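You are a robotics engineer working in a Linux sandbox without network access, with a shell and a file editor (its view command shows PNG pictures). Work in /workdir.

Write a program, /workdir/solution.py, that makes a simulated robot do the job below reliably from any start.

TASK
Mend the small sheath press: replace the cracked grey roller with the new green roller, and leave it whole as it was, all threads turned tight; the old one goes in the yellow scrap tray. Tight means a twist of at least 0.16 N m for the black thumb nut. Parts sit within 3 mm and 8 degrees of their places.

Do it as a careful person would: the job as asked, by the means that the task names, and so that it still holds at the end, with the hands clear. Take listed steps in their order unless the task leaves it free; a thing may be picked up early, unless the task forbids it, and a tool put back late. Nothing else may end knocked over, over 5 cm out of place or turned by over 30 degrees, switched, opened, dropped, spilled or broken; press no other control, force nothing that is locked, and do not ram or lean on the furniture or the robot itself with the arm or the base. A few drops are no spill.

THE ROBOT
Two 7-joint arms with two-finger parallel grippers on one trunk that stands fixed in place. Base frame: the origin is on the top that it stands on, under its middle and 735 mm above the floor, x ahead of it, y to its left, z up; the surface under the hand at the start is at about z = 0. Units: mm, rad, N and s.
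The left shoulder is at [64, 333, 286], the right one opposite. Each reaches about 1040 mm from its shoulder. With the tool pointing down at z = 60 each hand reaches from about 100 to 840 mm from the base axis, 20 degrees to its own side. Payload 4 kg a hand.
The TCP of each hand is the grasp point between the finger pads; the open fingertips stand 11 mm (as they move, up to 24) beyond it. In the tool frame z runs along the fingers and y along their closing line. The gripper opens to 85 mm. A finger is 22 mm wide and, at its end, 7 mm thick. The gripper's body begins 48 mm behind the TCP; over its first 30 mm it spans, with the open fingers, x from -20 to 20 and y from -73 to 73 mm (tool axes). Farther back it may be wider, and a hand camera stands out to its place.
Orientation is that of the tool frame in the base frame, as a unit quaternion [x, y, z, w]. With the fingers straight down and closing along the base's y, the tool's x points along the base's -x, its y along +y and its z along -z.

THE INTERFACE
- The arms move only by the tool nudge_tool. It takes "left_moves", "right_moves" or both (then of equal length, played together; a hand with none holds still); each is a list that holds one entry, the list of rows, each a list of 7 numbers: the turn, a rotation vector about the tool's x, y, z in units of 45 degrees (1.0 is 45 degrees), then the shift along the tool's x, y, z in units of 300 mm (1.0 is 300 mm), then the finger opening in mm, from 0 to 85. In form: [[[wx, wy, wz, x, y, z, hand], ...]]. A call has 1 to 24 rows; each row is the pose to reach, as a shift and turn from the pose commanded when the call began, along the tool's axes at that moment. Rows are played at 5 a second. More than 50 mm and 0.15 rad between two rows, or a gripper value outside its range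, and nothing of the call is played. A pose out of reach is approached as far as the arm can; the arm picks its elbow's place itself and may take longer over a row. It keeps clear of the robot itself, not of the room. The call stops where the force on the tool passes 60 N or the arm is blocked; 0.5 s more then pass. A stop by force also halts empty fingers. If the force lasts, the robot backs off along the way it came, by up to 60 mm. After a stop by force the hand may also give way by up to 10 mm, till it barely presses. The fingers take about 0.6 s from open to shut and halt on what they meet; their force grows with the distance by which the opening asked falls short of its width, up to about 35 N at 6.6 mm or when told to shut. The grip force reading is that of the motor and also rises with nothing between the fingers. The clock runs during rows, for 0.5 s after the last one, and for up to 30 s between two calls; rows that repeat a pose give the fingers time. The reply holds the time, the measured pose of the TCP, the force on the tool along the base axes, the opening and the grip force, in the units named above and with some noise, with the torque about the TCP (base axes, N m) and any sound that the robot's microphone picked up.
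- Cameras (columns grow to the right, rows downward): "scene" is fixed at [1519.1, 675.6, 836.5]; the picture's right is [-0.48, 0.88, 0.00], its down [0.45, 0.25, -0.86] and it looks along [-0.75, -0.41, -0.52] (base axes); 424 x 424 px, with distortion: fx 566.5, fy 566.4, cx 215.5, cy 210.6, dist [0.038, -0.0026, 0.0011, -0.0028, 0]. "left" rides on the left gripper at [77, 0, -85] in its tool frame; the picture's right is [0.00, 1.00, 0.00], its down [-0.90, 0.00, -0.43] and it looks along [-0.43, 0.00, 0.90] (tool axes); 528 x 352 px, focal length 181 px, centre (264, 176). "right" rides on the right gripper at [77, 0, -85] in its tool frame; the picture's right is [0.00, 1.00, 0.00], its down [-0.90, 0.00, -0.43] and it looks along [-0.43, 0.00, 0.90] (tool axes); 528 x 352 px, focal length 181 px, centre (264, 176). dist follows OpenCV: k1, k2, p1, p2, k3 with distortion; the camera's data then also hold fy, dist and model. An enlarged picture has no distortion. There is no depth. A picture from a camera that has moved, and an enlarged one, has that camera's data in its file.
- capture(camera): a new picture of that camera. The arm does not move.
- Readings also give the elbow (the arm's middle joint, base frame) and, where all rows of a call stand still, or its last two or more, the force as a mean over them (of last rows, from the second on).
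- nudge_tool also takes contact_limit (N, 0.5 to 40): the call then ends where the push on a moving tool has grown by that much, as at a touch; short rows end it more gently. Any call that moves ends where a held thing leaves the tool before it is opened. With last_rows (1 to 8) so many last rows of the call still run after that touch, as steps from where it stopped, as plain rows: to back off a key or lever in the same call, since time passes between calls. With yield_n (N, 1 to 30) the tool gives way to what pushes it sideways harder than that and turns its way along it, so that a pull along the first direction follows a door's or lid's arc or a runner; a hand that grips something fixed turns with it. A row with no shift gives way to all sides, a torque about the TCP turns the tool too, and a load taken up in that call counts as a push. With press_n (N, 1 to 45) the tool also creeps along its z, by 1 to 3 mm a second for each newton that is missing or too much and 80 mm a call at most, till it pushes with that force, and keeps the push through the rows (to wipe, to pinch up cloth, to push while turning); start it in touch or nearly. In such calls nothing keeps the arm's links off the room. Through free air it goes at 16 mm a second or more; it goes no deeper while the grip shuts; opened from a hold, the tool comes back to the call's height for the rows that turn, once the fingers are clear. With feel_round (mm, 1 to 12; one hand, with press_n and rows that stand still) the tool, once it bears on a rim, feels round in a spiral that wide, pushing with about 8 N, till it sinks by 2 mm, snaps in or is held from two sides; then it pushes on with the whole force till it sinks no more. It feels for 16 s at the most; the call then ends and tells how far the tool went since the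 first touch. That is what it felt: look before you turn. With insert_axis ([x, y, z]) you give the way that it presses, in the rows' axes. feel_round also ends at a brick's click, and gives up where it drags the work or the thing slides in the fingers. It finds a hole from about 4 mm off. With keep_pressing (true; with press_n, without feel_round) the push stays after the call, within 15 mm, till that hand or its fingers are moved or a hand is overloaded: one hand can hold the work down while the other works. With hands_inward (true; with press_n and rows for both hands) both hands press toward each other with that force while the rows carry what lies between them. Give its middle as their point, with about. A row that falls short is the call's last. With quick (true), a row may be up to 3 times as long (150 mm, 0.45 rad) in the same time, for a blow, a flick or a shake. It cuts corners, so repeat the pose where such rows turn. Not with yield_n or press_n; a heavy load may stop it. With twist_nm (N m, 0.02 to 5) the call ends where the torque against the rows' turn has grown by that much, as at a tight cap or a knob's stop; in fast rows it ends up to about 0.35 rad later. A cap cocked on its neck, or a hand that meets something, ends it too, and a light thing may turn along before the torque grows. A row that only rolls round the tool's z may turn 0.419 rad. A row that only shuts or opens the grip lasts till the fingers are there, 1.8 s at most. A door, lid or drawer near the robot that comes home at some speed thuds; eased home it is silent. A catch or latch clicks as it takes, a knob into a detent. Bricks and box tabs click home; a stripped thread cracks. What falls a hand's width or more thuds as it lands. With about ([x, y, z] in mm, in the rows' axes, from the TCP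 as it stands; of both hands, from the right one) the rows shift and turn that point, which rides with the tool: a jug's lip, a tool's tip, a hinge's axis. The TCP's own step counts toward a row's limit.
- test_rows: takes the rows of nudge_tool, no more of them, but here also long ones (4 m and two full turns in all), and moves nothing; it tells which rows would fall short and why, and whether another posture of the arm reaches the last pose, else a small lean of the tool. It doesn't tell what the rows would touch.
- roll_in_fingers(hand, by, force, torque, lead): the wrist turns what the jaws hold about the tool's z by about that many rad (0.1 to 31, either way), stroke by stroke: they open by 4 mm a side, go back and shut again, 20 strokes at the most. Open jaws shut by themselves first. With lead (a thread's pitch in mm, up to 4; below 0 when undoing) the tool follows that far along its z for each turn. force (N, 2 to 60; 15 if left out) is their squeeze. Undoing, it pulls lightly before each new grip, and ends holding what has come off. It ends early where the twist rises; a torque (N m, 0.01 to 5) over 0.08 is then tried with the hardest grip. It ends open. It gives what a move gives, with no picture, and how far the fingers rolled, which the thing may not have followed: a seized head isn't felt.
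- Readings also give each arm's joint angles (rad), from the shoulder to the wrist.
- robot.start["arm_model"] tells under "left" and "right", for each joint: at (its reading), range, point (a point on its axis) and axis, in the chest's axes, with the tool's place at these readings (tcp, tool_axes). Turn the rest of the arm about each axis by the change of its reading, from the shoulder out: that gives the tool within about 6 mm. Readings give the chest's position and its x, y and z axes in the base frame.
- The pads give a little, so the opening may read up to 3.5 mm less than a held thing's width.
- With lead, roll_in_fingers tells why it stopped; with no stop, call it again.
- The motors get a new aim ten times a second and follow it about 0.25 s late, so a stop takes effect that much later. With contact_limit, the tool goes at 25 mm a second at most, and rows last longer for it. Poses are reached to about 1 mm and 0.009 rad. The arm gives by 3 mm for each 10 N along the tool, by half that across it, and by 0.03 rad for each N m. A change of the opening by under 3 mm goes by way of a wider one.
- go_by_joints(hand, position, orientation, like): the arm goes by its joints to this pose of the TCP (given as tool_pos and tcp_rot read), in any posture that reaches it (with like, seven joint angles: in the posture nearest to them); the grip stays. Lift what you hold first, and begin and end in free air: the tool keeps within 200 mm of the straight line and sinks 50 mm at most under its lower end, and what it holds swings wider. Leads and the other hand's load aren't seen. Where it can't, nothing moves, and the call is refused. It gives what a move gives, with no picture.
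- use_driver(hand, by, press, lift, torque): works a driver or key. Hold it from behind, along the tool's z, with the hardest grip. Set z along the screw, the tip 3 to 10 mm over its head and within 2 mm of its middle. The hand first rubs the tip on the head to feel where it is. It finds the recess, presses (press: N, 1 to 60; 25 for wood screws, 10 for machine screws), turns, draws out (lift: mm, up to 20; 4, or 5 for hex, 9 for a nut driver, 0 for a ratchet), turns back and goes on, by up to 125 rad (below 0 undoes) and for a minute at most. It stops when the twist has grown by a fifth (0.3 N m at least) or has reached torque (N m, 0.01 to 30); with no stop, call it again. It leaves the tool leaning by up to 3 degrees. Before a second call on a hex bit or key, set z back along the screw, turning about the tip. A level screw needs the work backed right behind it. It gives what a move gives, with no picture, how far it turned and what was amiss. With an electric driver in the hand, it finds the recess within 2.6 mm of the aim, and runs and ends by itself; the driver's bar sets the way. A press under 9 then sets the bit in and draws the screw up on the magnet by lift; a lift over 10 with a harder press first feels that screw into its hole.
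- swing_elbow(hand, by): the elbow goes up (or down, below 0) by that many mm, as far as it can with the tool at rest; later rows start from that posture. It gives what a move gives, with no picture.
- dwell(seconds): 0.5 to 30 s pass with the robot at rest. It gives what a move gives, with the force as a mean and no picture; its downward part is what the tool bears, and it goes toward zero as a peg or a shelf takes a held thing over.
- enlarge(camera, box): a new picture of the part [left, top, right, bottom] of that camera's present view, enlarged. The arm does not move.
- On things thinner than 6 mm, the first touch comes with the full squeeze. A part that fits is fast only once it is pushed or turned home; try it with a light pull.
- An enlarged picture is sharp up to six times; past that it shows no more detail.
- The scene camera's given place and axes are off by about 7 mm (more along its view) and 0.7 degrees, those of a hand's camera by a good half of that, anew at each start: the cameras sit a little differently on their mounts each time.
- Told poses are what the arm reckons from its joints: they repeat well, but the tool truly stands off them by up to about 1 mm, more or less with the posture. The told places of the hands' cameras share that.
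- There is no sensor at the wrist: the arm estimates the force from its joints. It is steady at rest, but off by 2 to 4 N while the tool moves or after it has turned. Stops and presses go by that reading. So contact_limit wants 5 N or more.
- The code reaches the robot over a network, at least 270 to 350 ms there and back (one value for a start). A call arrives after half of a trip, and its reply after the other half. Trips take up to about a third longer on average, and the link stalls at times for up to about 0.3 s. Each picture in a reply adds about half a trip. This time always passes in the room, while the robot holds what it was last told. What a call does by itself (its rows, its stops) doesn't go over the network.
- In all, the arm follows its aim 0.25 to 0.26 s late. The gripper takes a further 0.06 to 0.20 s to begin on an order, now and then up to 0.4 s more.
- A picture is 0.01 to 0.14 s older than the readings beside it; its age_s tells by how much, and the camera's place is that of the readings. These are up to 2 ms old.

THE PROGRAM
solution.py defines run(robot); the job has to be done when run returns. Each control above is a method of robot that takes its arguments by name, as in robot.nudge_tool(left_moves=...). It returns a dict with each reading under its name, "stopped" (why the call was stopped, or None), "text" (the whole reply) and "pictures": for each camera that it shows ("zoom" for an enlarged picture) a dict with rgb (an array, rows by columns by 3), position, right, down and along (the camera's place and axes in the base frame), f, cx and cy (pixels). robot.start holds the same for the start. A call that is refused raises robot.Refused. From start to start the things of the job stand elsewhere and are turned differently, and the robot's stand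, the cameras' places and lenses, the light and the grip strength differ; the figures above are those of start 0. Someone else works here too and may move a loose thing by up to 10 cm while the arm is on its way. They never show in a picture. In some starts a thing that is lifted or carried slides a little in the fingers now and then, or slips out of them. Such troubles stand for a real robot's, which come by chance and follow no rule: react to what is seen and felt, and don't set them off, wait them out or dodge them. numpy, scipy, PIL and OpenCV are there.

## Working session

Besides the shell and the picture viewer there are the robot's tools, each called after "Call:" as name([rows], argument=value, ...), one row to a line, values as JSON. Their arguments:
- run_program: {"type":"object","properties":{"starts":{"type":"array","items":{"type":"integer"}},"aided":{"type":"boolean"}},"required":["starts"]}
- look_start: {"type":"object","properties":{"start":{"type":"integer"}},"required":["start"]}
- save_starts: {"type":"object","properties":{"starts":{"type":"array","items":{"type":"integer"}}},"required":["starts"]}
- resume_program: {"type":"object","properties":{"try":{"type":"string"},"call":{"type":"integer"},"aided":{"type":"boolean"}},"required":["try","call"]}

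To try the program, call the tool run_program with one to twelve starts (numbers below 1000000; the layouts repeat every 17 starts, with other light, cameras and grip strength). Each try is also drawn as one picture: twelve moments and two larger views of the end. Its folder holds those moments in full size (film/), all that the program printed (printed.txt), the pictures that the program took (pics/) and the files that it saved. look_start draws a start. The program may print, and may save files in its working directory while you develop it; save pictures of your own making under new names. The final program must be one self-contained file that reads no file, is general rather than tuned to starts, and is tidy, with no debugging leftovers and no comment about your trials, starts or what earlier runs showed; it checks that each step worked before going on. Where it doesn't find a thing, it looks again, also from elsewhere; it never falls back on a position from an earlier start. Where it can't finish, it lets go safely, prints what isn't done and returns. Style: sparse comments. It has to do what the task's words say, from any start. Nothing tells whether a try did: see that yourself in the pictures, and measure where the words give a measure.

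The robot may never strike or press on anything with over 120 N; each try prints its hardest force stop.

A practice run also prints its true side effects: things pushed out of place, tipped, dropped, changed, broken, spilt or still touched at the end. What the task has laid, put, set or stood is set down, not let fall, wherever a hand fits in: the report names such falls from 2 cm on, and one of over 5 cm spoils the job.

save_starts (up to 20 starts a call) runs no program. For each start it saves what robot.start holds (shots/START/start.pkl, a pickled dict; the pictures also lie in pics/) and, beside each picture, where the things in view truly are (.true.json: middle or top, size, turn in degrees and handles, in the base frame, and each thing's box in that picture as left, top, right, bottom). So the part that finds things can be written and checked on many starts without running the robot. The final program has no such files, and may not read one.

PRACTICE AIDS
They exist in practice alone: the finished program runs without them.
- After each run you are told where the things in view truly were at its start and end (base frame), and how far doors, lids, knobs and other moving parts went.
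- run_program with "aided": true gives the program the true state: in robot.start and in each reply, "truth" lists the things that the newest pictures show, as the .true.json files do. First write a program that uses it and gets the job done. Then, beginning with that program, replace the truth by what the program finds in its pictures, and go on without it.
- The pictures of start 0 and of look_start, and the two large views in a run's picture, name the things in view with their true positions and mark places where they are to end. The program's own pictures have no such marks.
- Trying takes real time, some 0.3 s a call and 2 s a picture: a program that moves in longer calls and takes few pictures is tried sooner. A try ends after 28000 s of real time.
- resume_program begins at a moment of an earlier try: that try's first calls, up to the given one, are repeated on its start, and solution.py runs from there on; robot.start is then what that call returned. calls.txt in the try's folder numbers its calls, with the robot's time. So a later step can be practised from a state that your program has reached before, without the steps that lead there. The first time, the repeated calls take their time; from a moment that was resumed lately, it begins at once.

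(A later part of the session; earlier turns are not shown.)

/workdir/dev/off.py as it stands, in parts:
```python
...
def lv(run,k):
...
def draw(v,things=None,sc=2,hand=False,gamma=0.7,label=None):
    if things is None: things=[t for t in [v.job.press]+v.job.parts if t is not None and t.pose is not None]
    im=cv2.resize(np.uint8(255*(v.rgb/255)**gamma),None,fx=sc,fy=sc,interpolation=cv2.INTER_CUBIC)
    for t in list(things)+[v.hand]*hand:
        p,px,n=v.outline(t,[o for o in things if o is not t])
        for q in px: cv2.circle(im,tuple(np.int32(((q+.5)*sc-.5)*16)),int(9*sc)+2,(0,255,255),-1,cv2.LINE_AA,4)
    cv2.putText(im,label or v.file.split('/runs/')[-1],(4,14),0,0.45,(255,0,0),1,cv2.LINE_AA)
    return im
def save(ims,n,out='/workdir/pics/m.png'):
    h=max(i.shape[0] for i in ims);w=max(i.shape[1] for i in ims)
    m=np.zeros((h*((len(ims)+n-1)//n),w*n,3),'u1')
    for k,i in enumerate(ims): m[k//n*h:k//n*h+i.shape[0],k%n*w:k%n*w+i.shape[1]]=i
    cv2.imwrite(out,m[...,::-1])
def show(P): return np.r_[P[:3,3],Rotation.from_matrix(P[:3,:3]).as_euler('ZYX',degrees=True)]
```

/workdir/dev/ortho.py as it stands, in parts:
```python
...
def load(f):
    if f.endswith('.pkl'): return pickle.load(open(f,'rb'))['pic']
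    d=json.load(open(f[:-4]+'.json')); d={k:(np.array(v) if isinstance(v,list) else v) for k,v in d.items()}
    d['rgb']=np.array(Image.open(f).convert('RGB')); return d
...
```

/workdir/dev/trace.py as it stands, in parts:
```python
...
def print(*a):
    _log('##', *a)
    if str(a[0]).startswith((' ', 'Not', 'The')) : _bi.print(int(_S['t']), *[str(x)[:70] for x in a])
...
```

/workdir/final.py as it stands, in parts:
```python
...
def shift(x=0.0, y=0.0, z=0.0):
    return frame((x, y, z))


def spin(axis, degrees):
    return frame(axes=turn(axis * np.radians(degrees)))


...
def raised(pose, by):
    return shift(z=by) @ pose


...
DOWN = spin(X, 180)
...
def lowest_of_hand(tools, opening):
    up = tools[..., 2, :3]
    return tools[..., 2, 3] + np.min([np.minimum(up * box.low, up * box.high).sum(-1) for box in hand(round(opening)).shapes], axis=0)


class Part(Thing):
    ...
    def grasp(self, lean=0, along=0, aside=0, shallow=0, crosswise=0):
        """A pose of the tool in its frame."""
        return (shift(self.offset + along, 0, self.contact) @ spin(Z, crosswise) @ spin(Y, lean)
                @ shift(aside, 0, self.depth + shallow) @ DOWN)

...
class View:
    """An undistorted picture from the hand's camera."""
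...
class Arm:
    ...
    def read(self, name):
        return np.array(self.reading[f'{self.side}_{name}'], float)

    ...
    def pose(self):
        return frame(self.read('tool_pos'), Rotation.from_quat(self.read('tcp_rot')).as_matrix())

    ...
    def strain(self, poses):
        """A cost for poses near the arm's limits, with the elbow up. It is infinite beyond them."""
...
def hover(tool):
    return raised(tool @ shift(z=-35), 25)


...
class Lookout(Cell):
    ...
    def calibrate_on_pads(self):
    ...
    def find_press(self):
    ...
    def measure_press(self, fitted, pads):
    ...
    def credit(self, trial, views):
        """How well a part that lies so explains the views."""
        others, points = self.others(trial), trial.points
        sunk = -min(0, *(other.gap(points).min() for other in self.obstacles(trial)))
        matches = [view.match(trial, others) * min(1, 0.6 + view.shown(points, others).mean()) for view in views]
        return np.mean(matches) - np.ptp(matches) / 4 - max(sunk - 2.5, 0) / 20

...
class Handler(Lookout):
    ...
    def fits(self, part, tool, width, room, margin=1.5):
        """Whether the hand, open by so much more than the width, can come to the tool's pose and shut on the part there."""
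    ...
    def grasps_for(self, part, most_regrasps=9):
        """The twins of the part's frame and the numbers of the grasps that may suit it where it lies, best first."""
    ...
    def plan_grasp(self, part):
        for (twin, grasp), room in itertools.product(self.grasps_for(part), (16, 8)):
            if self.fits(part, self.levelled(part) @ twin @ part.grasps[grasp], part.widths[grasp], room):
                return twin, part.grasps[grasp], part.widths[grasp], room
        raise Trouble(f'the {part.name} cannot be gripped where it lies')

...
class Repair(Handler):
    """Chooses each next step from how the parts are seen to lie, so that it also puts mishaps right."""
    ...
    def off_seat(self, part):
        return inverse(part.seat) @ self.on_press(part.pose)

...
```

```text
start 110: the program ran to its end; ended at 4137 s after 2749 calls; force stops 0; side effects: none; picture: runs/033_start110/film.png
truly, at the start (base frame, mm): green roller middle [900.0, 227.0, 32.0], turned -143.0 degrees; brass bearing block middle [658.0, 178.0, 138.0], turned 180.0 degrees; red rubber spring middle [657.0, 177.0, 153.0], turned 180.0 degrees; brass bearing block middle [502.0, 178.0, 138.0], turned -180.0 degrees; red rubber spring middle [503.0, 177.0, 153.0], turned 179.0 degrees; top bar middle [580.0, 178.0, 168.0], turned 180.0 degrees; black thumb nut middle [695.0, 179.0, 182.0], turned -180.0 degrees; black thumb nut middle [465.0, 179.0, 182.0], turned -180.0 degrees; cracked grey roller middle [580.0, 179.0, 108.0], turned -180.0 degrees; mangle scrap top [265.0, 169.0, 16.0], turned 180.0 degrees; sheath press leaflet middle [701.0, -100.0, 133.0], turned 176.0 degrees; yellow scrap tray middle [265.0, 168.0, 27.0], turned 180.0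 degrees; small sheath press crank middle [567.0, 178.0, 66.0], turned to 0.7 degrees (shut 0.0, open 360.0); small sheath press middle [580.0, 191.0, 98.0], turned -180.0 degrees; repair work board middle [565.0, 211.0, 17.0], turned -180.0 degrees
truly, at the end (base frame, mm): green roller middle [581.0, 178.0, 108.0], turned -180.0 degrees; brass bearing block middle [662.0, 180.0, 140.0], turned 180.0 degrees; red rubber spring middle [665.0, 180.0, 155.0], turned -151.0 degrees; brass bearing block middle [500.0, 179.0, 140.0], turned -180.0 degrees; red rubber spring middle [496.0, 180.0, 154.0], turned 111.0 degrees; top bar middle [695.0, 333.0, 17.0], turned 180.0 degrees; black thumb nut middle [441.0, 329.0, 20.0], turned 143.0 degrees; black thumb nut middle [395.0, 329.0, 20.0], turned 42.0 degrees; cracked grey roller middle [264.0, 162.0, 36.0], turned -90.0 degrees; mangle scrap top [265.0, 168.0, 16.0], turned -180.0 degrees; small sheath press crank middle [567.0, 177.0, 67.0], turned to -316.1 degrees (shut 0.0, open 360.0); small sheath press middle [581.0, 191.0, 98.0], turned -180.0 degrees; repair work board middle [565.0, 211.0, 17.0], turned -180.0 degrees
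truly, parts that move: small sheath press crank turns from 0 (shut) to 360 (open) degrees: 0.7 at the start, -395.3 to 0.7 on the way, -316.1 at the end
he green roller
looking for the green roller
fitting the near block
looking for the near block
straightening the near block
fitting the far block
looking for the far block
fitting the top bar
  the top bar does not go in
looking for the top bar
fitting the top bar
  the top bar does not go in
looking for the top bar
fitting the top bar
  the top bar does not go in
looking for the top bar
fitting the top bar
  the top bar does not go in
looking for the top bar
fitting the top bar
  the top bar does not go in
looking for the top bar
fitting the top bar
  the top bar does not go in
looking for the top bar
fitting the top bar
  the top bar does not go in
looking for the top bar
fitting the top bar
  the top bar does not go in
looking for the top bar
fitting the top bar
  the top bar does not go in
looking for the top bar
fitting the top bar
  the top bar does not go in
looking for the top bar
fitting the top bar
  the top bar does not go in
looking for the top bar
fitting the top bar
  the top bar does not go in
looking for the top bar
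fitting the top bar
  the top bar does not go in
looking for the top bar
fitting the top bar
  the top bar does not go in
looking for the top bar
fitting the top bar
  the top bar does not go in
looking for the top bar
fitting the top bar
  the top bar does not go in
looking for the top bar
fitting the top bar
  the top bar does not go in
looking for the top bar
fitting the top bar
  the top bar does not go in
looking for the top bar
fitting the top bar
  the top bar does not go in
looking for the top bar
fitting the top bar
  the top bar does not go in
looking for the top bar
fitting the top bar
  the top bar does not go in
looking for the top bar
fitting the top bar
  the top bar does not go in
looking for the top bar
fitting the top bar
  the top bar does not go in
looking for the top bar
fitting the top bar
  the top bar does not go in
looking for the top bar
fitting the top bar
  the top bar does not go in
looking for the top bar
fitting the top bar
  the top bar does not go in
looking for the top bar
fitting the top bar
  the top bar does not go in
looking for the top bar
fitting the top bar
  the top bar does not go in
looking for the top bar
fitting the top bar
  the top bar does not go in
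looking for the top bar
fitting the top bar
  the top bar does not go in
Not done: the top bar is not in its place; the near nut is not in its place; the far nut is not in its place; the near nut is not tight; the far nut is not tight
```

```bash
cd /workdir; ls runs/033_start105 runs/033_start105/film; ls runs/033_start105/pics | wc -l; head -45 runs/033_start105/printed.txt; echo ======; head -24 runs/033_start110/printed.txt; head -12 runs/033_start105/calls.txt | cut -c1-250
```

```text
runs/033_start105:
calls.txt
film
film.png
pics
printed.txt
solution.py

runs/033_start105/film:
00_0s.png
01_36s.png
02_57s.png
03_85s.png
04_313s.png
05_568s.png
06_664s.png
07_823s.png
08_1015s.png
09_1264s.png
10_1587s.png
11_1976s.png
352
looking for the green roller
looking for the scrap tray
taking off the near nut
taking off the far nut
taking off the top bar
taking off the near block
taking off the far block
scrapping the grey roller
fitting the green roller
looking for the green roller
fitting the near block
looking for the near block
fitting the far block
looking for the far block
straightening the far block
straightening the far block
fitting the top bar
looking for the top bar
looking for the near block
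looking for the far block
straightening the near block
looking for the top bar
straightening the near block
looking for the top bar
fitting the near nut
  the near nut cannot be gripped where it lies
looking for the near nut
fitting the near nut
  the near nut cannot be gripped where it lies
looking for the near nut
fitting the near nut
  the near nut cannot be gripped where it lies
looking for the near nut
fitting the near nut
  the near nut cannot be gripped where it lies
looking for the near nut
fitting the near nut
  the near nut cannot be gripped where it lies
looking for the near nut
fitting the near nut
  the near nut cannot be gripped where it lies
looking for the near nut
fitting the near nut
  the near nut cannot be gripped where it lies
looking for the near nut
======
looking for the green roller
looking for the scrap tray
taking off the near nut
taking off the far nut
taking off the top bar
taking off the near block
taking off the far block
scrapping the grey roller
fitting the green roller
looking for the green roller
fitting the near block
looking for the near block
straightening the near block
fitting the far block
looking for the far block
fitting the top bar
  the top bar does not go in
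looking for the top bar
fitting the top bar
  the top bar does not go in
looking for the top bar
fitting the top bar
  the top bar does not go in
looking for the top bar
1 3.1 s nudge_tool
2 12.0 s go_by_joints
3 13.4 s nudge_tool
4 14.5 s nudge_tool
5 14.9 s enlarge
6 15.3 s enlarge
7 17.0 s nudge_tool
8 18.1 s nudge_tool
9 18.4 s enlarge
10 19.0 s enlarge
11 20.1 s enlarge
12 26.3 s enlarge
```

View /workdir/runs/033_start105/film.png

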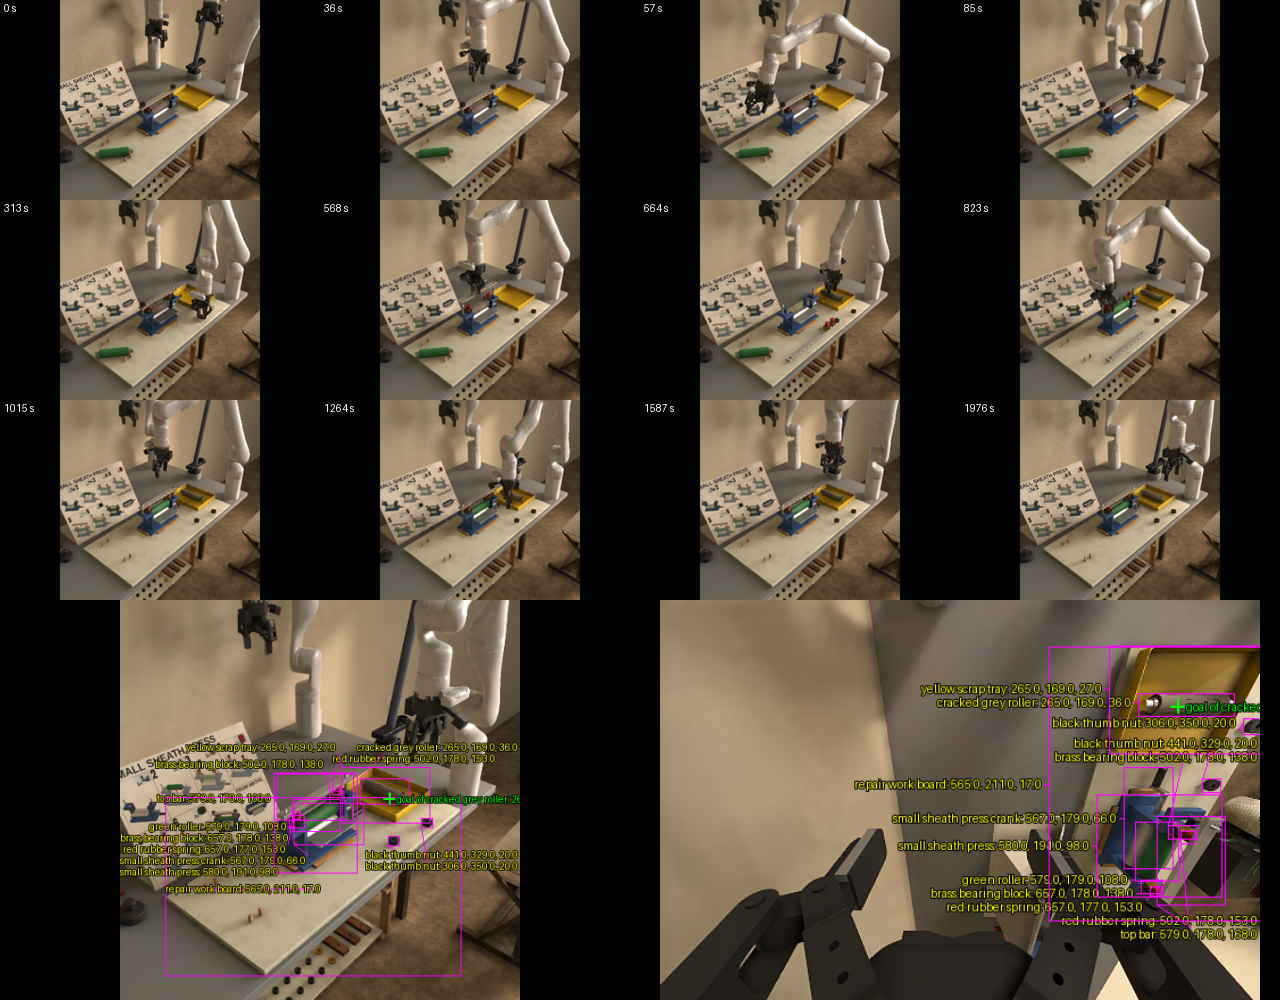

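View /workdir/runs/033_start110/film.png

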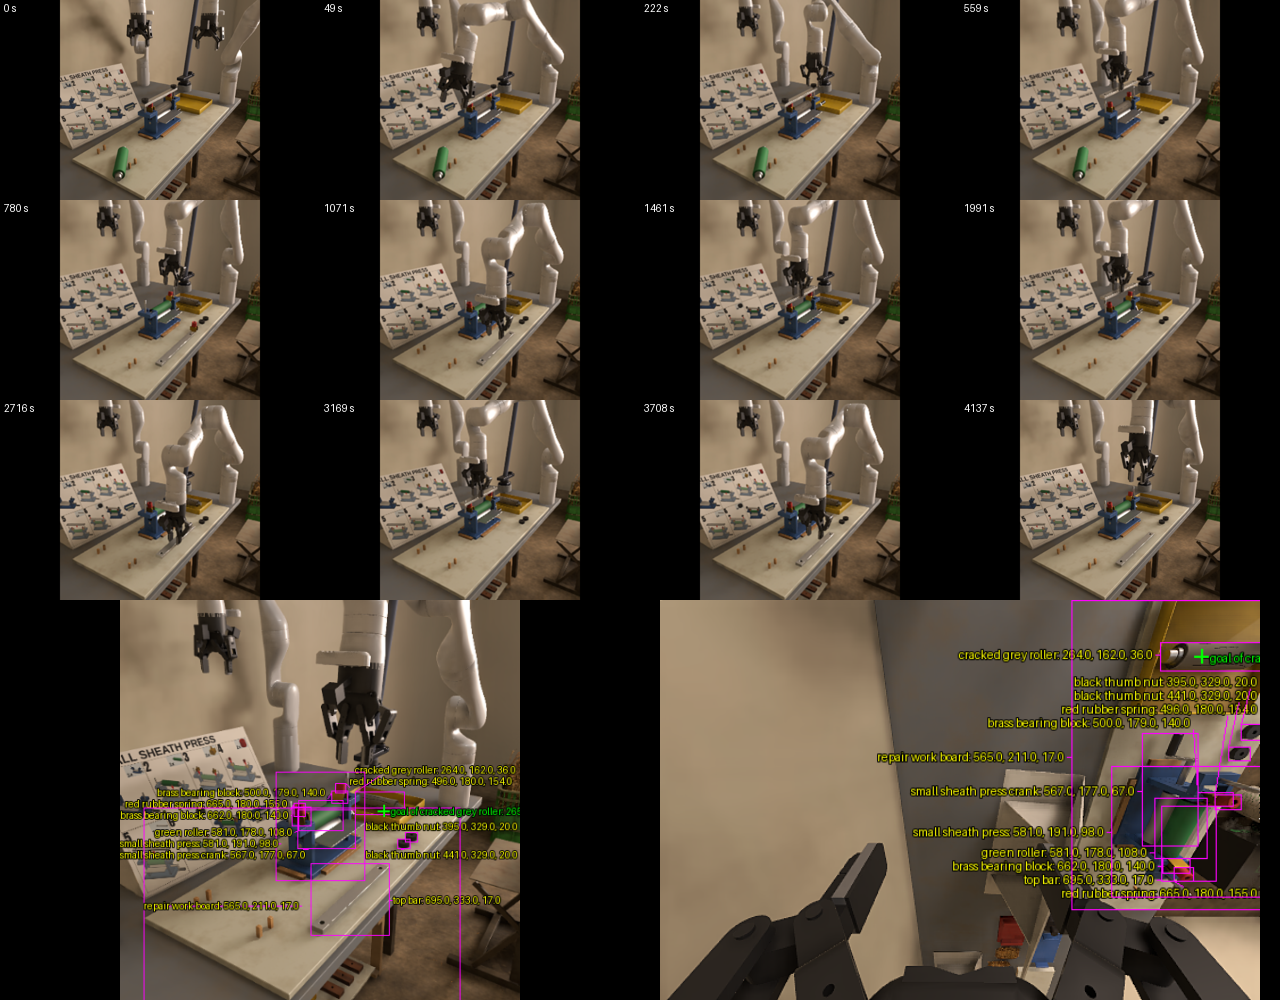

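```bash
cd /workdir; awk '$2>1000 && $2<1200' runs/033_start105/calls.txt | tr '\n' ';' | sed 's/nudge_tool/n/g; s/enlarge/E/g; s/ s / /g'; echo; ls runs/033_start105/pics | tail -130 | head -40 | tr '\n' ' '; cat runs/033_start105/pics/$(ls runs/033_start105/pics | grep json | tail -1); cat vv.py | head -40
```

```text
342 1000.9 n;343 1002.7 n;344 1004.7 n;345 1005.8 n;346 1009.0 n;347 1009.4 E;348 1014.9 n;349 1016.1 n;350 1016.5 E;351 1020.8 n;352 1021.2 E;353 1024.7 n;354 1025.2 E;355 1031.0 n;356 1031.6 E;357 1033.5 n;358 1033.8 E;359 1037.3 n;360 1037.7 E;361 1044.4 n;362 1044.8 E;363 1046.7 E;364 1050.6 n;365 1051.0 E;366 1069.9 n;367 1075.2 n;368 1076.4 n;369 1076.8 E;370 1081.5 n;371 1081.9 E;372 1104.3 n;373 1106.4 n;374 1106.8 E;375 1110.4 n;376 1110.7 E;377 1133.1 n;378 1138.4 n;379 1139.7 n;380 1140.1 E;381 1145.6 n;382 1146.8 n;383 1147.1 E;384 1164.7 n;385 1169.2 n;386 1169.5 E;387 1174.2 n;388 1174.6 E;389 1192.5 n;390 1197.8 n;391 1199.8 n;
385_zoom.json 385_zoom.png 387_zoom.json 387_zoom.png 389_zoom.json 389_zoom.png 391_zoom.json 391_zoom.png 393_zoom.json 393_zoom.png 394_zoom.json 394_zoom.png 396_zoom.json 396_zoom.png 401_zoom.json 401_zoom.png 403_zoom.json 403_zoom.png 406_zoom.json 406_zoom.png 408_zoom.json 408_zoom.png 413_zoom.json 413_zoom.png 416_zoom.json 416_zoom.png 419_zoom.json 419_zoom.png 421_zoom.json 421_zoom.png 426_zoom.json 426_zoom.png 428_zoom.json 428_zoom.png 431_zoom.json 431_zoom.png 433_zoom.json 433_zoom.png 438_zoom.json 438_zoom.png {"position": [441.0, 465.8, 226.3], "right": [1.0, -0.0021, 0.0031], "down": [-0.0032, -0.9016, 0.4326], "along": [0.0019, -0.4326, -0.9016], "f": 1078.4, "cx": 222.2, "cy": 17.9, "age_s": 0.05}import sys
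exec(open('/workdir/dev/off.py').read())
a=sys.argv[1:]
plain='-p' in a
a=[x for x in a if x!='-p']
ims=[]
for x in a:
    if not x.isdigit() or len(x)==3 and x is a[0]: run=x; continue
    v=lv(run,int(x)); ims.append(draw(v,[] if plain else None,sc=1 if len(a)>5 else 1.5))
save(ims,3 if len(a)>5 else 2)
```

```bash
cd /workdir; cat > mont.py <<'E'
import sys,cv2,numpy as np,glob
run=glob.glob(f'/workdir/runs/{sys.argv[1]}*')[0]
ims=[]
for k in sys.argv[2:]:
    f=glob.glob(f'{run}/pics/{int(k):03d}_*.png')[0]
    im=cv2.resize(cv2.imread(f),(396,264)); cv2.putText(im,k,(5,20),0,0.7,(0,255,255),2); ims.append(im)
while len(ims)%3: ims.append(ims[0]*0)
cv2.imwrite('/workdir/pics/m.png',np.vstack([np.hstack(ims[i:i+3]) for i in range(0,len(ims),3)]))
E
ls runs/033_start105/pics | grep png | sed 's/_zoom.png//' | awk '$1>335 && $1<400' | tr '\n' ' '; cat dev/off.py | head -50
```

```text
336 339 342 345 347 358 361 363 365 367 377 381 383 385 387 389 391 393 394 396 import pickle,glob,sys,time
exec(''.join(open(f).read() for f in sorted(glob.glob('/workdir/src/[a-z]_*.py'))))
np.set_printoptions(precision=2,suppress=True,linewidth=200)
def lv(run,k):
    f=glob.glob(f'/workdir/runs/{run}*/v{k:04d}.pkl')[0]; d=pickle.load(open(f,'rb'))
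    pic=dict(d['pic']); pic['rgb']=cv2.imdecode(pic['rgb'],-1)
    View.mount=d['mount']; View.white=d['white']
    v=View(pic,d['w']); v.d=d; v.file=f
    j=Repair(None); v.job=j
    if d['press'] is not None: j.press=Thing(PRESS,d['press'])
    for p in j.parts:
        p.pose=d['parts'].get(p.name)
        if p.name==d['held']: j.held=p; j.hold=d['hold']; p.pose=v.tool@j.hold
    v.part={p.name:p for p in j.parts}
    return v
def draw(v,things=None,sc=2,hand=False,gamma=0.7,label=None):
    if things is None: things=[t for t in [v.job.press]+v.job.parts if t is not None and t.pose is not None]
    im=cv2.resize(np.uint8(255*(v.rgb/255)**gamma),None,fx=sc,fy=sc,interpolation=cv2.INTER_CUBIC)
    for t in list(things)+[v.hand]*hand:
        p,px,n=v.outline(t,[o for o in things if o is not t])
        for q in px: cv2.circle(im,tuple(np.int32(((q+.5)*sc-.5)*16)),int(9*sc)+2,(0,255,255),-1,cv2.LINE_AA,4)
    cv2.putText(im,label or v.file.split('/runs/')[-1],(4,14),0,0.45,(255,0,0),1,cv2.LINE_AA)
    return im
def save(ims,n,out='/workdir/pics/m.png'):
    h=max(i.shape[0] for i in ims);w=max(i.shape[1] for i in ims)
    m=np.zeros((h*((len(ims)+n-1)//n),w*n,3),'u1')
    for k,i in enumerate(ims): m[k//n*h:k//n*h+i.shape[0],k%n*w:k%n*w+i.shape[1]]=i
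    cv2.imwrite(out,m[...,::-1])
def show(P): return np.r_[P[:3,3],Rotation.from_matrix(P[:3,:3]).as_euler('ZYX',degrees=True)]
```

```bash
cd /workdir; L=$(ls runs/033_start105/pics | grep png | sed 's/_[a-z]*.png//' | tail -72 | head -15 | tr '\n' ' '); echo $L; python3 mont.py 033_start105 $L
```

```text
361 363 365 367 377 381 383 385 387 389 391 393 394 396 401
```

View /workdir/pics/m.png

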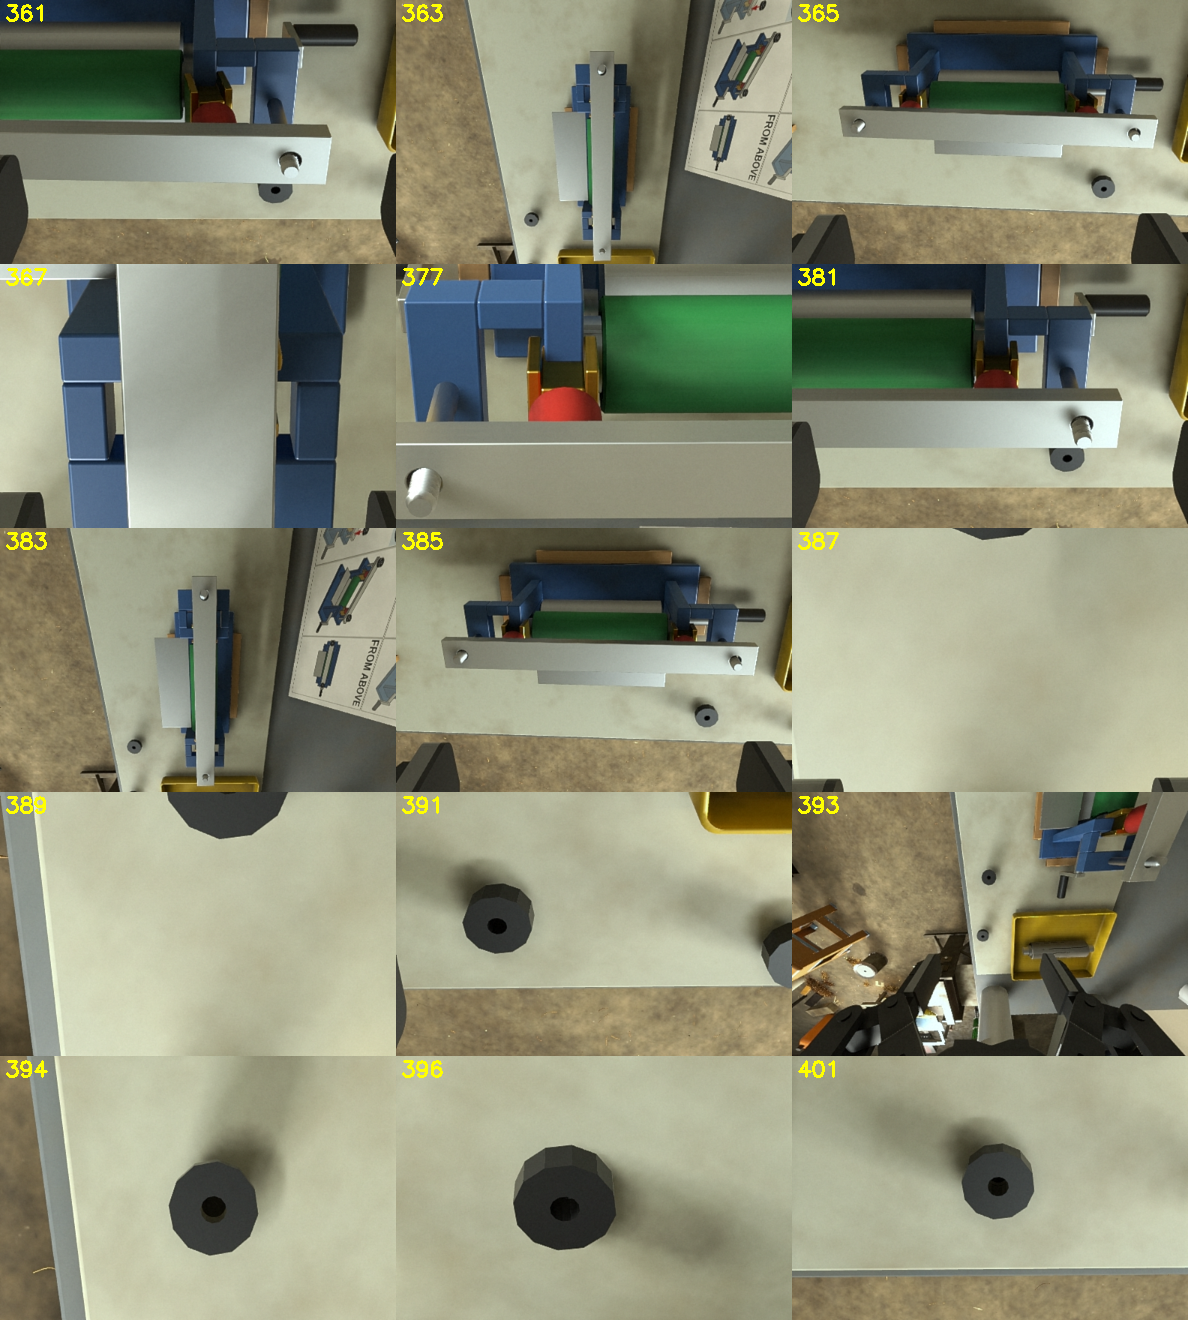

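```bash
cd /workdir; cat > /tmp/g.py <<'E'
exec(open('/workdir/dev/off.py').read())
st=pickle.load(open(sorted(glob.glob('/workdir/shots/*/start.pkl'))[0],'rb'))
class R: start=st
v=lv('022_start16',577); j=v.job
j.arm=Arm(R,'left',st); j.facing=(j.press.pose@DOWN)[:3,:3]
print(j.arm.shoulder,j.arm.links, st['arm_model']['left']['range'])
n=j.nuts[0]; n.threaded=False
n.pose=shift(306,350,20); j.nuts[1].pose=shift(441,329,20)
g=j.grasps_for(n); print(len(g))
for lean in range(-40,41,5):
    t=n.pose@n.grasp(lean)
    print(lean, j.arm.strain(t), j.arm.strain(hover(t)), lowest_of_hand(t,n.width), j.fits(n,t,n.width,16))
try: print(j.plan_grasp(n))
except Exception as e: print(e)
E
python3 /tmp/g.py; cat dev/mock.py | head -120
```

```text
[ 64.1 333.5 285.9] (np.float64(420.80496670072705), np.float64(314.49138302980583), np.float64(309.5004038769578)) [[-3.05433, 3.05433], [-2.19911, 2.19911], [-3.05433, 3.05433], [0.03491, 2.53073], [-3.05433, 3.05433], [-2.04204, 2.04204], [-3.05433, 3.05433]]
3591
-40 inf inf 11.688970243427242 False
-35 inf inf 11.849663381453091 False
-30 inf inf 12.091412011995153 False
-25 inf inf 12.412376282003194 False
-20 inf inf 12.810113459578929 False
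-15 inf inf 13.281596524640726 False
-10 inf inf 13.823237206374216 False
-5 inf inf 14.430913292139817 False
0 1.1294501856291448 0.0 15.099999999999998 True
5 0.2716263716907342 0.0 14.430913292139817 True
10 0.0 0.0 13.823237206374216 True
15 0.0 0.0 13.281596524640726 True
20 0.0 0.0 12.810113459578929 True
25 0.0 0.0 12.412376282003194 True
30 0.0 0.0 12.091412011995153 True
35 0.0 0.0 11.849663381453091 False
40 0.0 0.0 11.688970243427242 False
(array([[1., 0., 0., 0.],
       [0., 1., 0., 0.],
       [0., 0., 1., 0.],
       [0., 0., 0., 1.]]), array([[ 1. ,  0. ,  0. ,  0. ],
       [ 0. , -1. , -0. ,  0. ],
       [ 0. ,  0. , -1. , 18.5],
       [ 0. ,  0. ,  0. ,  1. ]]), np.float64(29.5), 16)
# Kinematic mock: true poses stand in for vision; random slips land parts in random rests.
import sys,pickle,glob,time
exec(''.join(open(f).read() for f in sorted(glob.glob('/workdir/src/[a-z]_*.py'))))
np.set_printoptions(precision=1,suppress=True,linewidth=200)
import warnings; warnings.simplefilter('ignore')
def show(P): return np.r_[P[:3,3],Rotation.from_matrix(P[:3,:3]).as_euler('ZYX',degrees=True)]
START=pickle.load(open(sorted(glob.glob('/workdir/shots/*/start.pkl'))[0],'rb'))
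PP=shift(580,179,12)
class Mock:
    class Refused(Exception): pass
    start=START
    def __init__(s,seed,slip):
        s.rng=np.random.default_rng(seed); s.pose=frame((560,200,380))@DOWN; s.w=85; s.held=None; s.slip=slip; s.calls=0; s.drops=[]
    def reading(s,stop=None):
        r=dict(START); r.update({'left_tool_pos':s.pose[:3,3].copy(),'left_tcp_rot':Rotation.from_matrix(s.pose[:3,:3]).as_quat(),'left_grip_width':s.w,
            'left_joint angles':[0,0,0,1,0,1,-np.arctan2(s.pose[1,0],s.pose[0,0])],'stopped':stop,'text':'','left_ft_force':[0,0,0]})
        return r
    def drop(s):
        p=s.held; s.held=None; s.w=0
        at=s.true[p.name][:3,3]
        def land(p,at,sd):
            for k in range(500):
                xy=at[:2]+s.rng.normal(0,sd+k/10,2)
                rest=p.rests[s.rng.integers(len(p.rests))]
                z=12 if BOARD.gap(np.array([*(xy-PP[:2,3]),-1]))<0 else 0
                pose=shift(*xy,z)@spin(Z,s.rng.uniform(0,360))@rest
                th=p.at(pose); loc=apply(inverse(PP),th.points)
                if loc[:,1].max()>205 or loc[:,1].min()<-148: continue
                if isinstance(p,Roller) and (abs(apply(inverse(s.true['scrap tray']),th.points)).max(0)[:2]<(91,106)).all(): pose=raised(pose,4.1); th=p.at(pose)
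                obs=[Thing(x,PP) for x in (PRESS,CHOCKS_AND_AXLE,PEGS)]+[q.at(s.true[q.name]) for q in s.job.parts if q is not p and q.name in s.true]
                if th.clear_of(obs,0.01) and BOARD.gap(loc).min()>-0.1:
                    s.true[p.name]=pose; s.drops.append(p.name); print('   DROP',p.name,show(inverse(PP)@pose)); return
        land(p,at,25)
        if isinstance(p,Block) and p.name not in s.bare and s.rng.random()<.7:
            s.bare.add(p.name); land(p.spring,at,40)
    def nudge_tool(s,left_moves,contact_limit=None):
        s.calls+=1
        rows=np.array(left_moves[0]); base=s.pose; last=np.zeros(6)
        assert len(rows)<=24
        for r in rows:
            v=np.r_[r[:3]*np.pi/4,r[3:6]*300]
            assert norm(v[3:]-last[3:])<=50.01 and norm(turn_vector(turn(last[:3]).T@turn(v[:3])))<=0.15,(v,last)
            assert 0<=r[6]<=85
            last=v; new=base@frame(v[3:],turn(v[:3]))
            if s.held:
                p=s.held; th=p.at(new@s.hold); loc=inverse(PP)@th.pose
                if isinstance(p,Nut) and abs(abs(loc[0,3])-115)<2 and abs(loc[1,3])<2 and loc[2,3]<178: 
                    if norm(v[:3])>.5: s.stuck=True
                if getattr(s,'stuck',False) and r[6]==0: new[2,3]=min(new[2,3],s.pose[2,3])
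                if contact_limit and th.points[:,2].min()<11.9 and new[2,3]<s.pose[2,3]:
                    s.pose=raised(new,12-th.points[:,2].min()); s.true[p.name]=s.pose@s.hold; return s.reading("row's line")
                way=norm(new[:3,3]-s.pose[:3,3])
                s.true[p.name]=new@s.hold
                if way>10 and s.rng.random()<s.slip*way/350:
                    s.pose=new; s.drop(); return s.reading('the held thing left the tool')
            s.pose=new
            if not s.job.arm.reaches(new): print('   !! out of reach',show(new))
            h=hand(round(s.w)).at(new)
            obs=[Thing(x,PP) for x in (GROUND,PRESS,LEAFLET)]+[q.at(s.true[q.name]) for q in s.job.parts if q.name in s.true and q is not s.held and q is not s.job.held]
            if not h.clear_of(obs,-2): print('   !! hand collides',show(inverse(PP)@new@DOWN),[getattr(o,'name','fixed') for o in obs if not h.clear_of([o],-2)])
        o=rows[-1][6]
        if o==0 and not s.held:
            near=[q for q in s.job.parts if q.name in s.true and not isinstance(q,Tray) and q.at(s.true[q.name]).gap(apply(s.pose,[[0,0,17]]))[0]<8]
            if near:
                p=min(near,key=lambda q:q.at(s.true[q.name]).gap(apply(s.pose,[[0,0,17]]))[0]); s.held=p; s.hold=inverse(s.pose)@s.true[p.name]
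                s.w=p.thickness if isinstance(p,Block) and abs(s.hold[1,0])>.7 else p.width
            else: s.w=0
        elif o>0:
            if s.held and isinstance(s.held,Spring) and s.true[s.held.name][2,3]>120:
                s.bare.discard(s.held.name.replace('spring','block')); del s.true[s.held.name]
            s.held=None; s.w=o; s.stuck=False
        return s.reading()
    def roll_in_fingers(s,hand,by,lead,force=15,torque=None):
        p=min(s.job.nuts,key=lambda q:norm(s.true[q.name][:3,3]-s.pose[:3,3])); z=s.true[p.name][2,3]-12
        dz=np.clip(z-by/2/np.pi*1.25,170.3,177.7)-z
        s.pose=raised(s.pose,dz); s.true[p.name]=raised(s.true[p.name],dz)
        if by<0 and z+dz>177.6:
            s.held=p; s.w=p.width; s.hold=inverse(p.grasp()); return s.reading('come off, still held')
        return s.reading('torque asked for' if z+dz<170.31 else None)
    def go_by_joints(s,position,orientation,**k):
        s.pose=frame(position,Rotation.from_quat(orientation).as_matrix()); return s.reading()
def trial(seed,slip):
    r=Mock(seed,slip); j=r.job=Repair(r); rng=r.rng; r.bare=set()
    j.arm=Arm(r,'left',r.reading()); j.press=Thing(PRESS,PP); j.facing=DOWN[:3,:3]
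    r.true={p.name:PP@p.seat for p in j.parts if p.seat is not None}
    r.true['scrap tray']=shift(265+rng.uniform(-60,30)*(rng.random()<.3),168+rng.uniform(-50,80)*(rng.random()<.3),12)
    while True:
        r.true['green roller']=g=shift(rng.uniform(797,973),rng.uniform(132,275),32)@spin(Z,rng.uniform(0,360))
        if j.new.at(g).clear_of([Thing(PRESS+PEGS+CHOCKS_AND_AXLE,PP)],3): break
    print('green',show(g),'tray',show(r.true['scrap tray']))
    def ready(fitted):
        for p in fitted: p.pose,p.sure=r.true[p.name],True
    def near(p,d): return p.name in r.true and norm(p.pose[:3,3]-r.true[p.name][:3,3])<d
    def tidy(p):
        p.pose=max((r.true[p.name]@t for t in p.twins()),key=lambda q:q[2,2]-abs(q[2,1])); p.sure=True
        if isinstance(p,Block):
            p.shapes=Block.bare if p.name in r.bare else Block.sprung
            if p.shapes is Block.sprung or p.spring.pose is None: p.spring.pose=p.pose; j.lose(p.spring)
    def track(p):
        p.sure=near(p,8)
        if p.sure: p.pose=min((r.true[p.name]@t for t in p.twins()),key=lambda q:abs(q-p.pose)[:3,:3].sum())
        return p.sure
    class V: pass
    def survey(p,first=None):
        views=[]
        for k in range(2):
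            j.travel(j.viewpoint(p,views)); v=V(); v.eye=(r.pose@LENS)[:3,3]; views.append(v)
        p.sure=near(p,25)
        if p.sure: tidy(p)
        return p.sure
    def scan(p,point):
        if abs(r.true[p.name][:2,3]-point[:2]).max()<190: p.pose=r.true[p.name]; return survey(p)
    def hold():
        j.held.pose=r.pose@j.hold; return True
    j.get_ready=ready; j.track=track; j.survey=survey; j.scan=scan; j.measure_hold=hold; j.look=lambda *a:None; j.looks_bare=lambda *a:True; j.sight_press=lambda x:PP
    for name in ('plan_grasp','free_spot'):
        def wrap(f=getattr(j,name),name=name):
            def g(*a):
                t=time.time(); o=f(*a)
                print('    ',name,(show(o[1]@DOWN),show(a[0].pose@o[0]@o[1]@DOWN)) if name=='plan_grasp' else (show(inverse(PP)@o),show(j.tool_for(o)@DOWN)),round(time.time()-t,1)); return o
```

```bash
cd /workdir; cat > dev/rep.py <<'E'
exec(open('/workdir/dev/off.py').read())
import json
ST=pickle.load(open(sorted(glob.glob('/workdir/shots/*/start.pkl'))[0],'rb'))
def pics(run):
    d=glob.glob(f'/workdir/runs/{run}*')[0]
    return sorted((int(f.split('/')[-1].split('_')[0]),f) for f in glob.glob(d+'/pics/*_zoom.png'))
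def pv(f,w=85):
    p=json.load(open(f[:-3]+'json')); p['rgb']=cv2.imread(f)[...,::-1]; v=View(p,w); v.file=f; return v
def ready(run):
    P=pics(run); it=iter(P)
    class R: start=ST
    j=Repair(R); j.arm=a=Arm(R,'left',ST); j.W=85
    def grip(o): j.W=o
    a.grip=grip; a.look=lambda pts=None: pv(next(it)[1],j.W); j.travel=lambda *a,**k:None
    Arm.width=property(lambda s:j.W)
    pads=j.calibrate_on_pads(); assert j.find_press(); j.measure_press([*j.nuts,j.bar,*j.blocks,j.old],pads)
    print('press',show(j.press.pose),'mount',show(View.mount))
    return j,dict(P)
def survey(j,part,files,first=False):
    vs=[pv(f) for f in files]; it=iter(vs[first:])
    j.arm.look=lambda pts=None: next(it); j.viewpoint=lambda *a:None
    ok=j.survey(part,vs[0] if first else None)
    print(part.name,ok,round(j.credit(part,vs),2),show(part.pose),'' if part.seat is None else show(j.off_seat(part)))
    return vs
E
cat > /tmp/g.py <<'E'
exec(open('/workdir/dev/rep.py').read())
j,P=ready('033_start105')
j.old.pose=shift(265,169,36)@spin(Z,90); j.tray.pose=shift(265,169,12); j.new.pose=j.press.pose@j.new.seat
n=j.nuts[0]; n.threaded=False; j.nuts[1].pose=shift(441,329,20)
n.pose=shift(306,350,20)
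for ks,first in (((394,396),True),((401,403),False),((406,408),False)):
    survey(j,n,[P[k] for k in ks],first)
    try: print(j.plan_grasp(n)[2:])
    except Exception as e: print(e)
E
python3 /tmp/g.py
```

```text
press [580.06 178.46  11.3   -0.04   0.    -0.  ] mount [-0.26 -3.77  5.17  0.24 -0.05 -0.04]
near nut False 0.0 [306. 350.  20.   0.   0.   0.] [-159.16  171.37 -161.6     0.04   -0.      0.  ]
(np.float64(29.5), 16)
near nut False 0.0 [306. 350.  20.   0.   0.   0.] [-159.16  171.37 -161.6     0.04   -0.      0.  ]
(np.float64(29.5), 16)
near nut False 0.0 [306. 350.  20.   0.   0.   0.] [-159.16  171.37 -161.6     0.04   -0.      0.  ]
(np.float64(29.5), 16)
```

```bash
cd /workdir; cat > seq.py <<'E'
import sys,glob,json,numpy as np
d=glob.glob(f'/workdir/runs/{sys.argv[1]}*')[0]; t0,t1=map(float,sys.argv[2:4])
P=iter(sorted((int(f.split('/')[-1].split('_')[0]),f) for f in glob.glob(d+'/pics/*_zoom.json')))
out=[]
for l in open(d+'/calls.txt'):
    k,t,_,n=l.split()[:4]
    if n=='enlarge':
        i,f=next(P); p=json.load(open(f))
        r=np.array(p['along'])+np.array(p['right'])*(264-p['cx'])/p['f']+np.array(p['down'])*(176-p['cy'])/p['f']
        h=np.array(p['position'])+r*(150-p['position'][2])/r[2]
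        s=f'[{i} c{k} {float(t):.0f}s x{h[0]:.0f} y{h[1]:.0f} f{p["f"]:.0f}]'
    else: s={'nudge_tool':'.','roll_in_fingers':' ROLL '}.get(n,n)
    if t0<=float(t)<=t1: out.append(s)
print(''.join(out))
E
python3 seq.py 033_start107 1380 1660; echo; python3 seq.py 033_start109 1050 1480
```

```text
 ROLL .....[464 c429 1416s x455 y193 f1084].[466 c431 1420s x471 y155 f1078].[468 c433 1424s x676 y184 f1078].. ROLL .....[477 c442 1467s x693 y173 f805].[479 c444 1472s x707 y210 f776].[481 c446 1478s x458 y177 f826].[484 c448 1483s x472 y211 f746].[486 c450 1489s x694 y174 f795].[488 c452 1494s x708 y210 f767].[490 c454 1498s x625 y189 f313].[492 c456 1502s x599 y171 f516].[494 c458 1506s x507 y187 f1084]..[497 c461 1513s x508 y185 f663]..[500 c464 1522s x663 y185 f1084]..[503 c467 1529s x664 y185 f658].[505 c469 1532s x587 y164 f663]..[508 c472 1539s x591 y202 f654].[510 c474 1544s x315 y187 f393].[512 c476 1548s x278 y243 f439].[514 c478 1559s x301 y180 f589].[517 c480 1563s x269 y238 f545].[519 c482 1568s x445 y184 f1078].. ROLL ..

 ROLL . ROLL . ROLL ....[402 c370 1218s x466 y191 f1078].[404 c372 1222s x472 y166 f1084].[406 c374 1224s x509 y195 f1084]..[409 c377 1231s x508 y176 f667].[411 c379 1239s x664 y175 f670]..[414 c382 1246s x664 y195 f1078].[416 c384 1250s x505 y182 f1078].........[426 c394 1268s x505 y174 f672]..[429 c397 1275s x507 y194 f1078].[432 c399 1282s x601 y181 f513]..[435 c402 1289s x588 y186 f516].[437 c404 1295s x505 y182 f1078].........[447 c414 1312s x504 y175 f670]..[450 c417 1319s x507 y194 f1078].[452 c419 1327s x622 y197 f352].[454 c421 1332s x589 y186 f513].[456 c423 1338s x504 y182 f1078].........[467 c433 1355s x505 y175 f670]..[470 c436 1362s x506 y194 f1084].[472 c438 1375s x612 y194 f464].[474 c440 1380s x602 y177 f513].[476 c442 1386s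 x505 y182 f1078].........[486 c452 1402s x504 y175 f670]..[489 c455 1409s x506 y193 f1084].[491 c457 1420s x635 y189 f302].[494 c459 1424s x588 y186 f516].[496 c461 1430s x456 y182 f1078]..
```

```bash
cd /workdir; cat > /tmp/g.py <<'E'
exec(open('/workdir/dev/rep.py').read())
def nominal(j):
    j.old.pose=shift(265,169,36)@spin(Z,90); j.tray.pose=shift(265,169,12)
    for p in (j.new,j.bar,*j.blocks,*j.nuts): p.pose=j.press.pose@p.seat
j,P=ready('033_start107'); nominal(j)
ims=[]
for p,ks in ((j.nuts[0],(481,484)),(j.nuts[1],(486,488)),(j.bar,(490,492)),(j.blocks[0],(494,497)),(j.blocks[1],(500,503))):
    vs=survey(j,p,[P[k] for k in ks])
    if p is j.bar:
        for v in vs: v.job=j; ims.append(draw(v,sc=1.2))
j,P=ready('033_start109'); nominal(j)
j.nuts[1].pose=raised(j.nuts[1].pose,7)
for p,ks in ((j.nuts[0],(402,404)),(j.blocks[0],(406,409)),(j.blocks[1],(411,414)),(j.blocks[0],(426,429)),(j.bar,(432,435)),(j.blocks[0],(447,450)),(j.bar,(452,454)),(j.blocks[0],(467,470)),(j.bar,(472,474)),(j.blocks[0],(486,489)),(j.bar,(491,494))):
    vs=survey(j,p,[P[k] for k in ks])
    if ks[0] in (406,486):
        for v in vs: v.job=j; ims.append(draw(v,[],sc=1.2))
save(ims,2)
E
python3 /tmp/g.py
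```

```text
press [580.32 178.08  12.08  -0.1    0.    -0.  ] mount [ 1.16 -3.42 -0.38 -0.26  0.37  0.12]
near nut True 0.89 [465.24 178.51 182.15  -0.1   -0.23  -0.01] [-0.08  0.23 -0.23  0.   -0.23 -0.01]
far nut True 0.89 [695.19 177.88 182.37 109.9   -0.08   0.  ] [ -0.13  -0.01  -0.01 110.    -0.08   0.  ]
top bar True 0.82 [581.3  179.18 168.38  -0.16   0.07   1.1 ] [ 0.97  1.09 -0.7  -0.06  0.07  1.1 ]
near block True 0.87 [503.04 178.78 117.02  -0.78  -0.64  -2.44] [ 0.72  0.56 -0.86 -0.68 -0.64 -2.44]
far block True 0.88 [658.26 178.25 117.09  -0.24   0.41  -2.05] [-0.06  0.3  -0.78 -0.15  0.41 -2.05]
press [579.94 178.43  10.58  -0.1    0.    -0.  ] mount [ 1.22  4.12  1.23 -0.03  0.13  0.  ]
near nut True 0.86 [464.94 178.66 181.52  39.9   -0.53  -0.04] [-0.    0.04  0.64 40.   -0.53 -0.04]
near block True 0.72 [503.86 178.83 118.74   0.06 -14.04   1.79] [  1.92   0.27   2.36   0.16 -14.04   1.79]
far block True 0.79 [658.37 180.99 117.01  -0.58   0.1    5.82] [ 0.43  2.7   0.62 -0.48  0.1   5.82]
near block True 0.74 [503.75 178.8  118.17  -0.05 -13.51   2.11] [  1.81   0.24   1.79   0.05 -13.51   2.11]
top bar True 0.84 [579.26 178.04 171.44  -0.08  -1.86  -1.87] [-0.68 -0.39  3.86  0.02 -1.86 -1.87]
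near block True 0.75 [503.8  178.3  118.26  -0.49 -13.15   0.4 ] [  1.86  -0.26   1.88  -0.39 -13.15   0.4 ]
top bar True 0.84 [579.16 177.88 171.45  -0.13  -1.9   -2.09] [-0.78 -0.54  3.87 -0.03 -1.9  -2.09]
near block True 0.74 [503.76 178.83 118.08  -0.22 -13.02   1.99] [  1.82   0.27   1.69  -0.12 -13.02   1.99]
top bar True 0.9 [579.53 178.43 172.77  -0.06  -1.82   6.29] [-0.42  0.    5.19  0.04 -1.82  6.29]
near block True 0.72 [503.84 178.53 118.52   0.06 -12.86   0.14] [  1.9   -0.03   2.14   0.16 -12.86   0.14]
top bar True 0.87 [579.08 178.41 171.39  -0.23  -2.12  -1.32] [-0.87 -0.02  3.81 -0.13 -2.12 -1.32]
```

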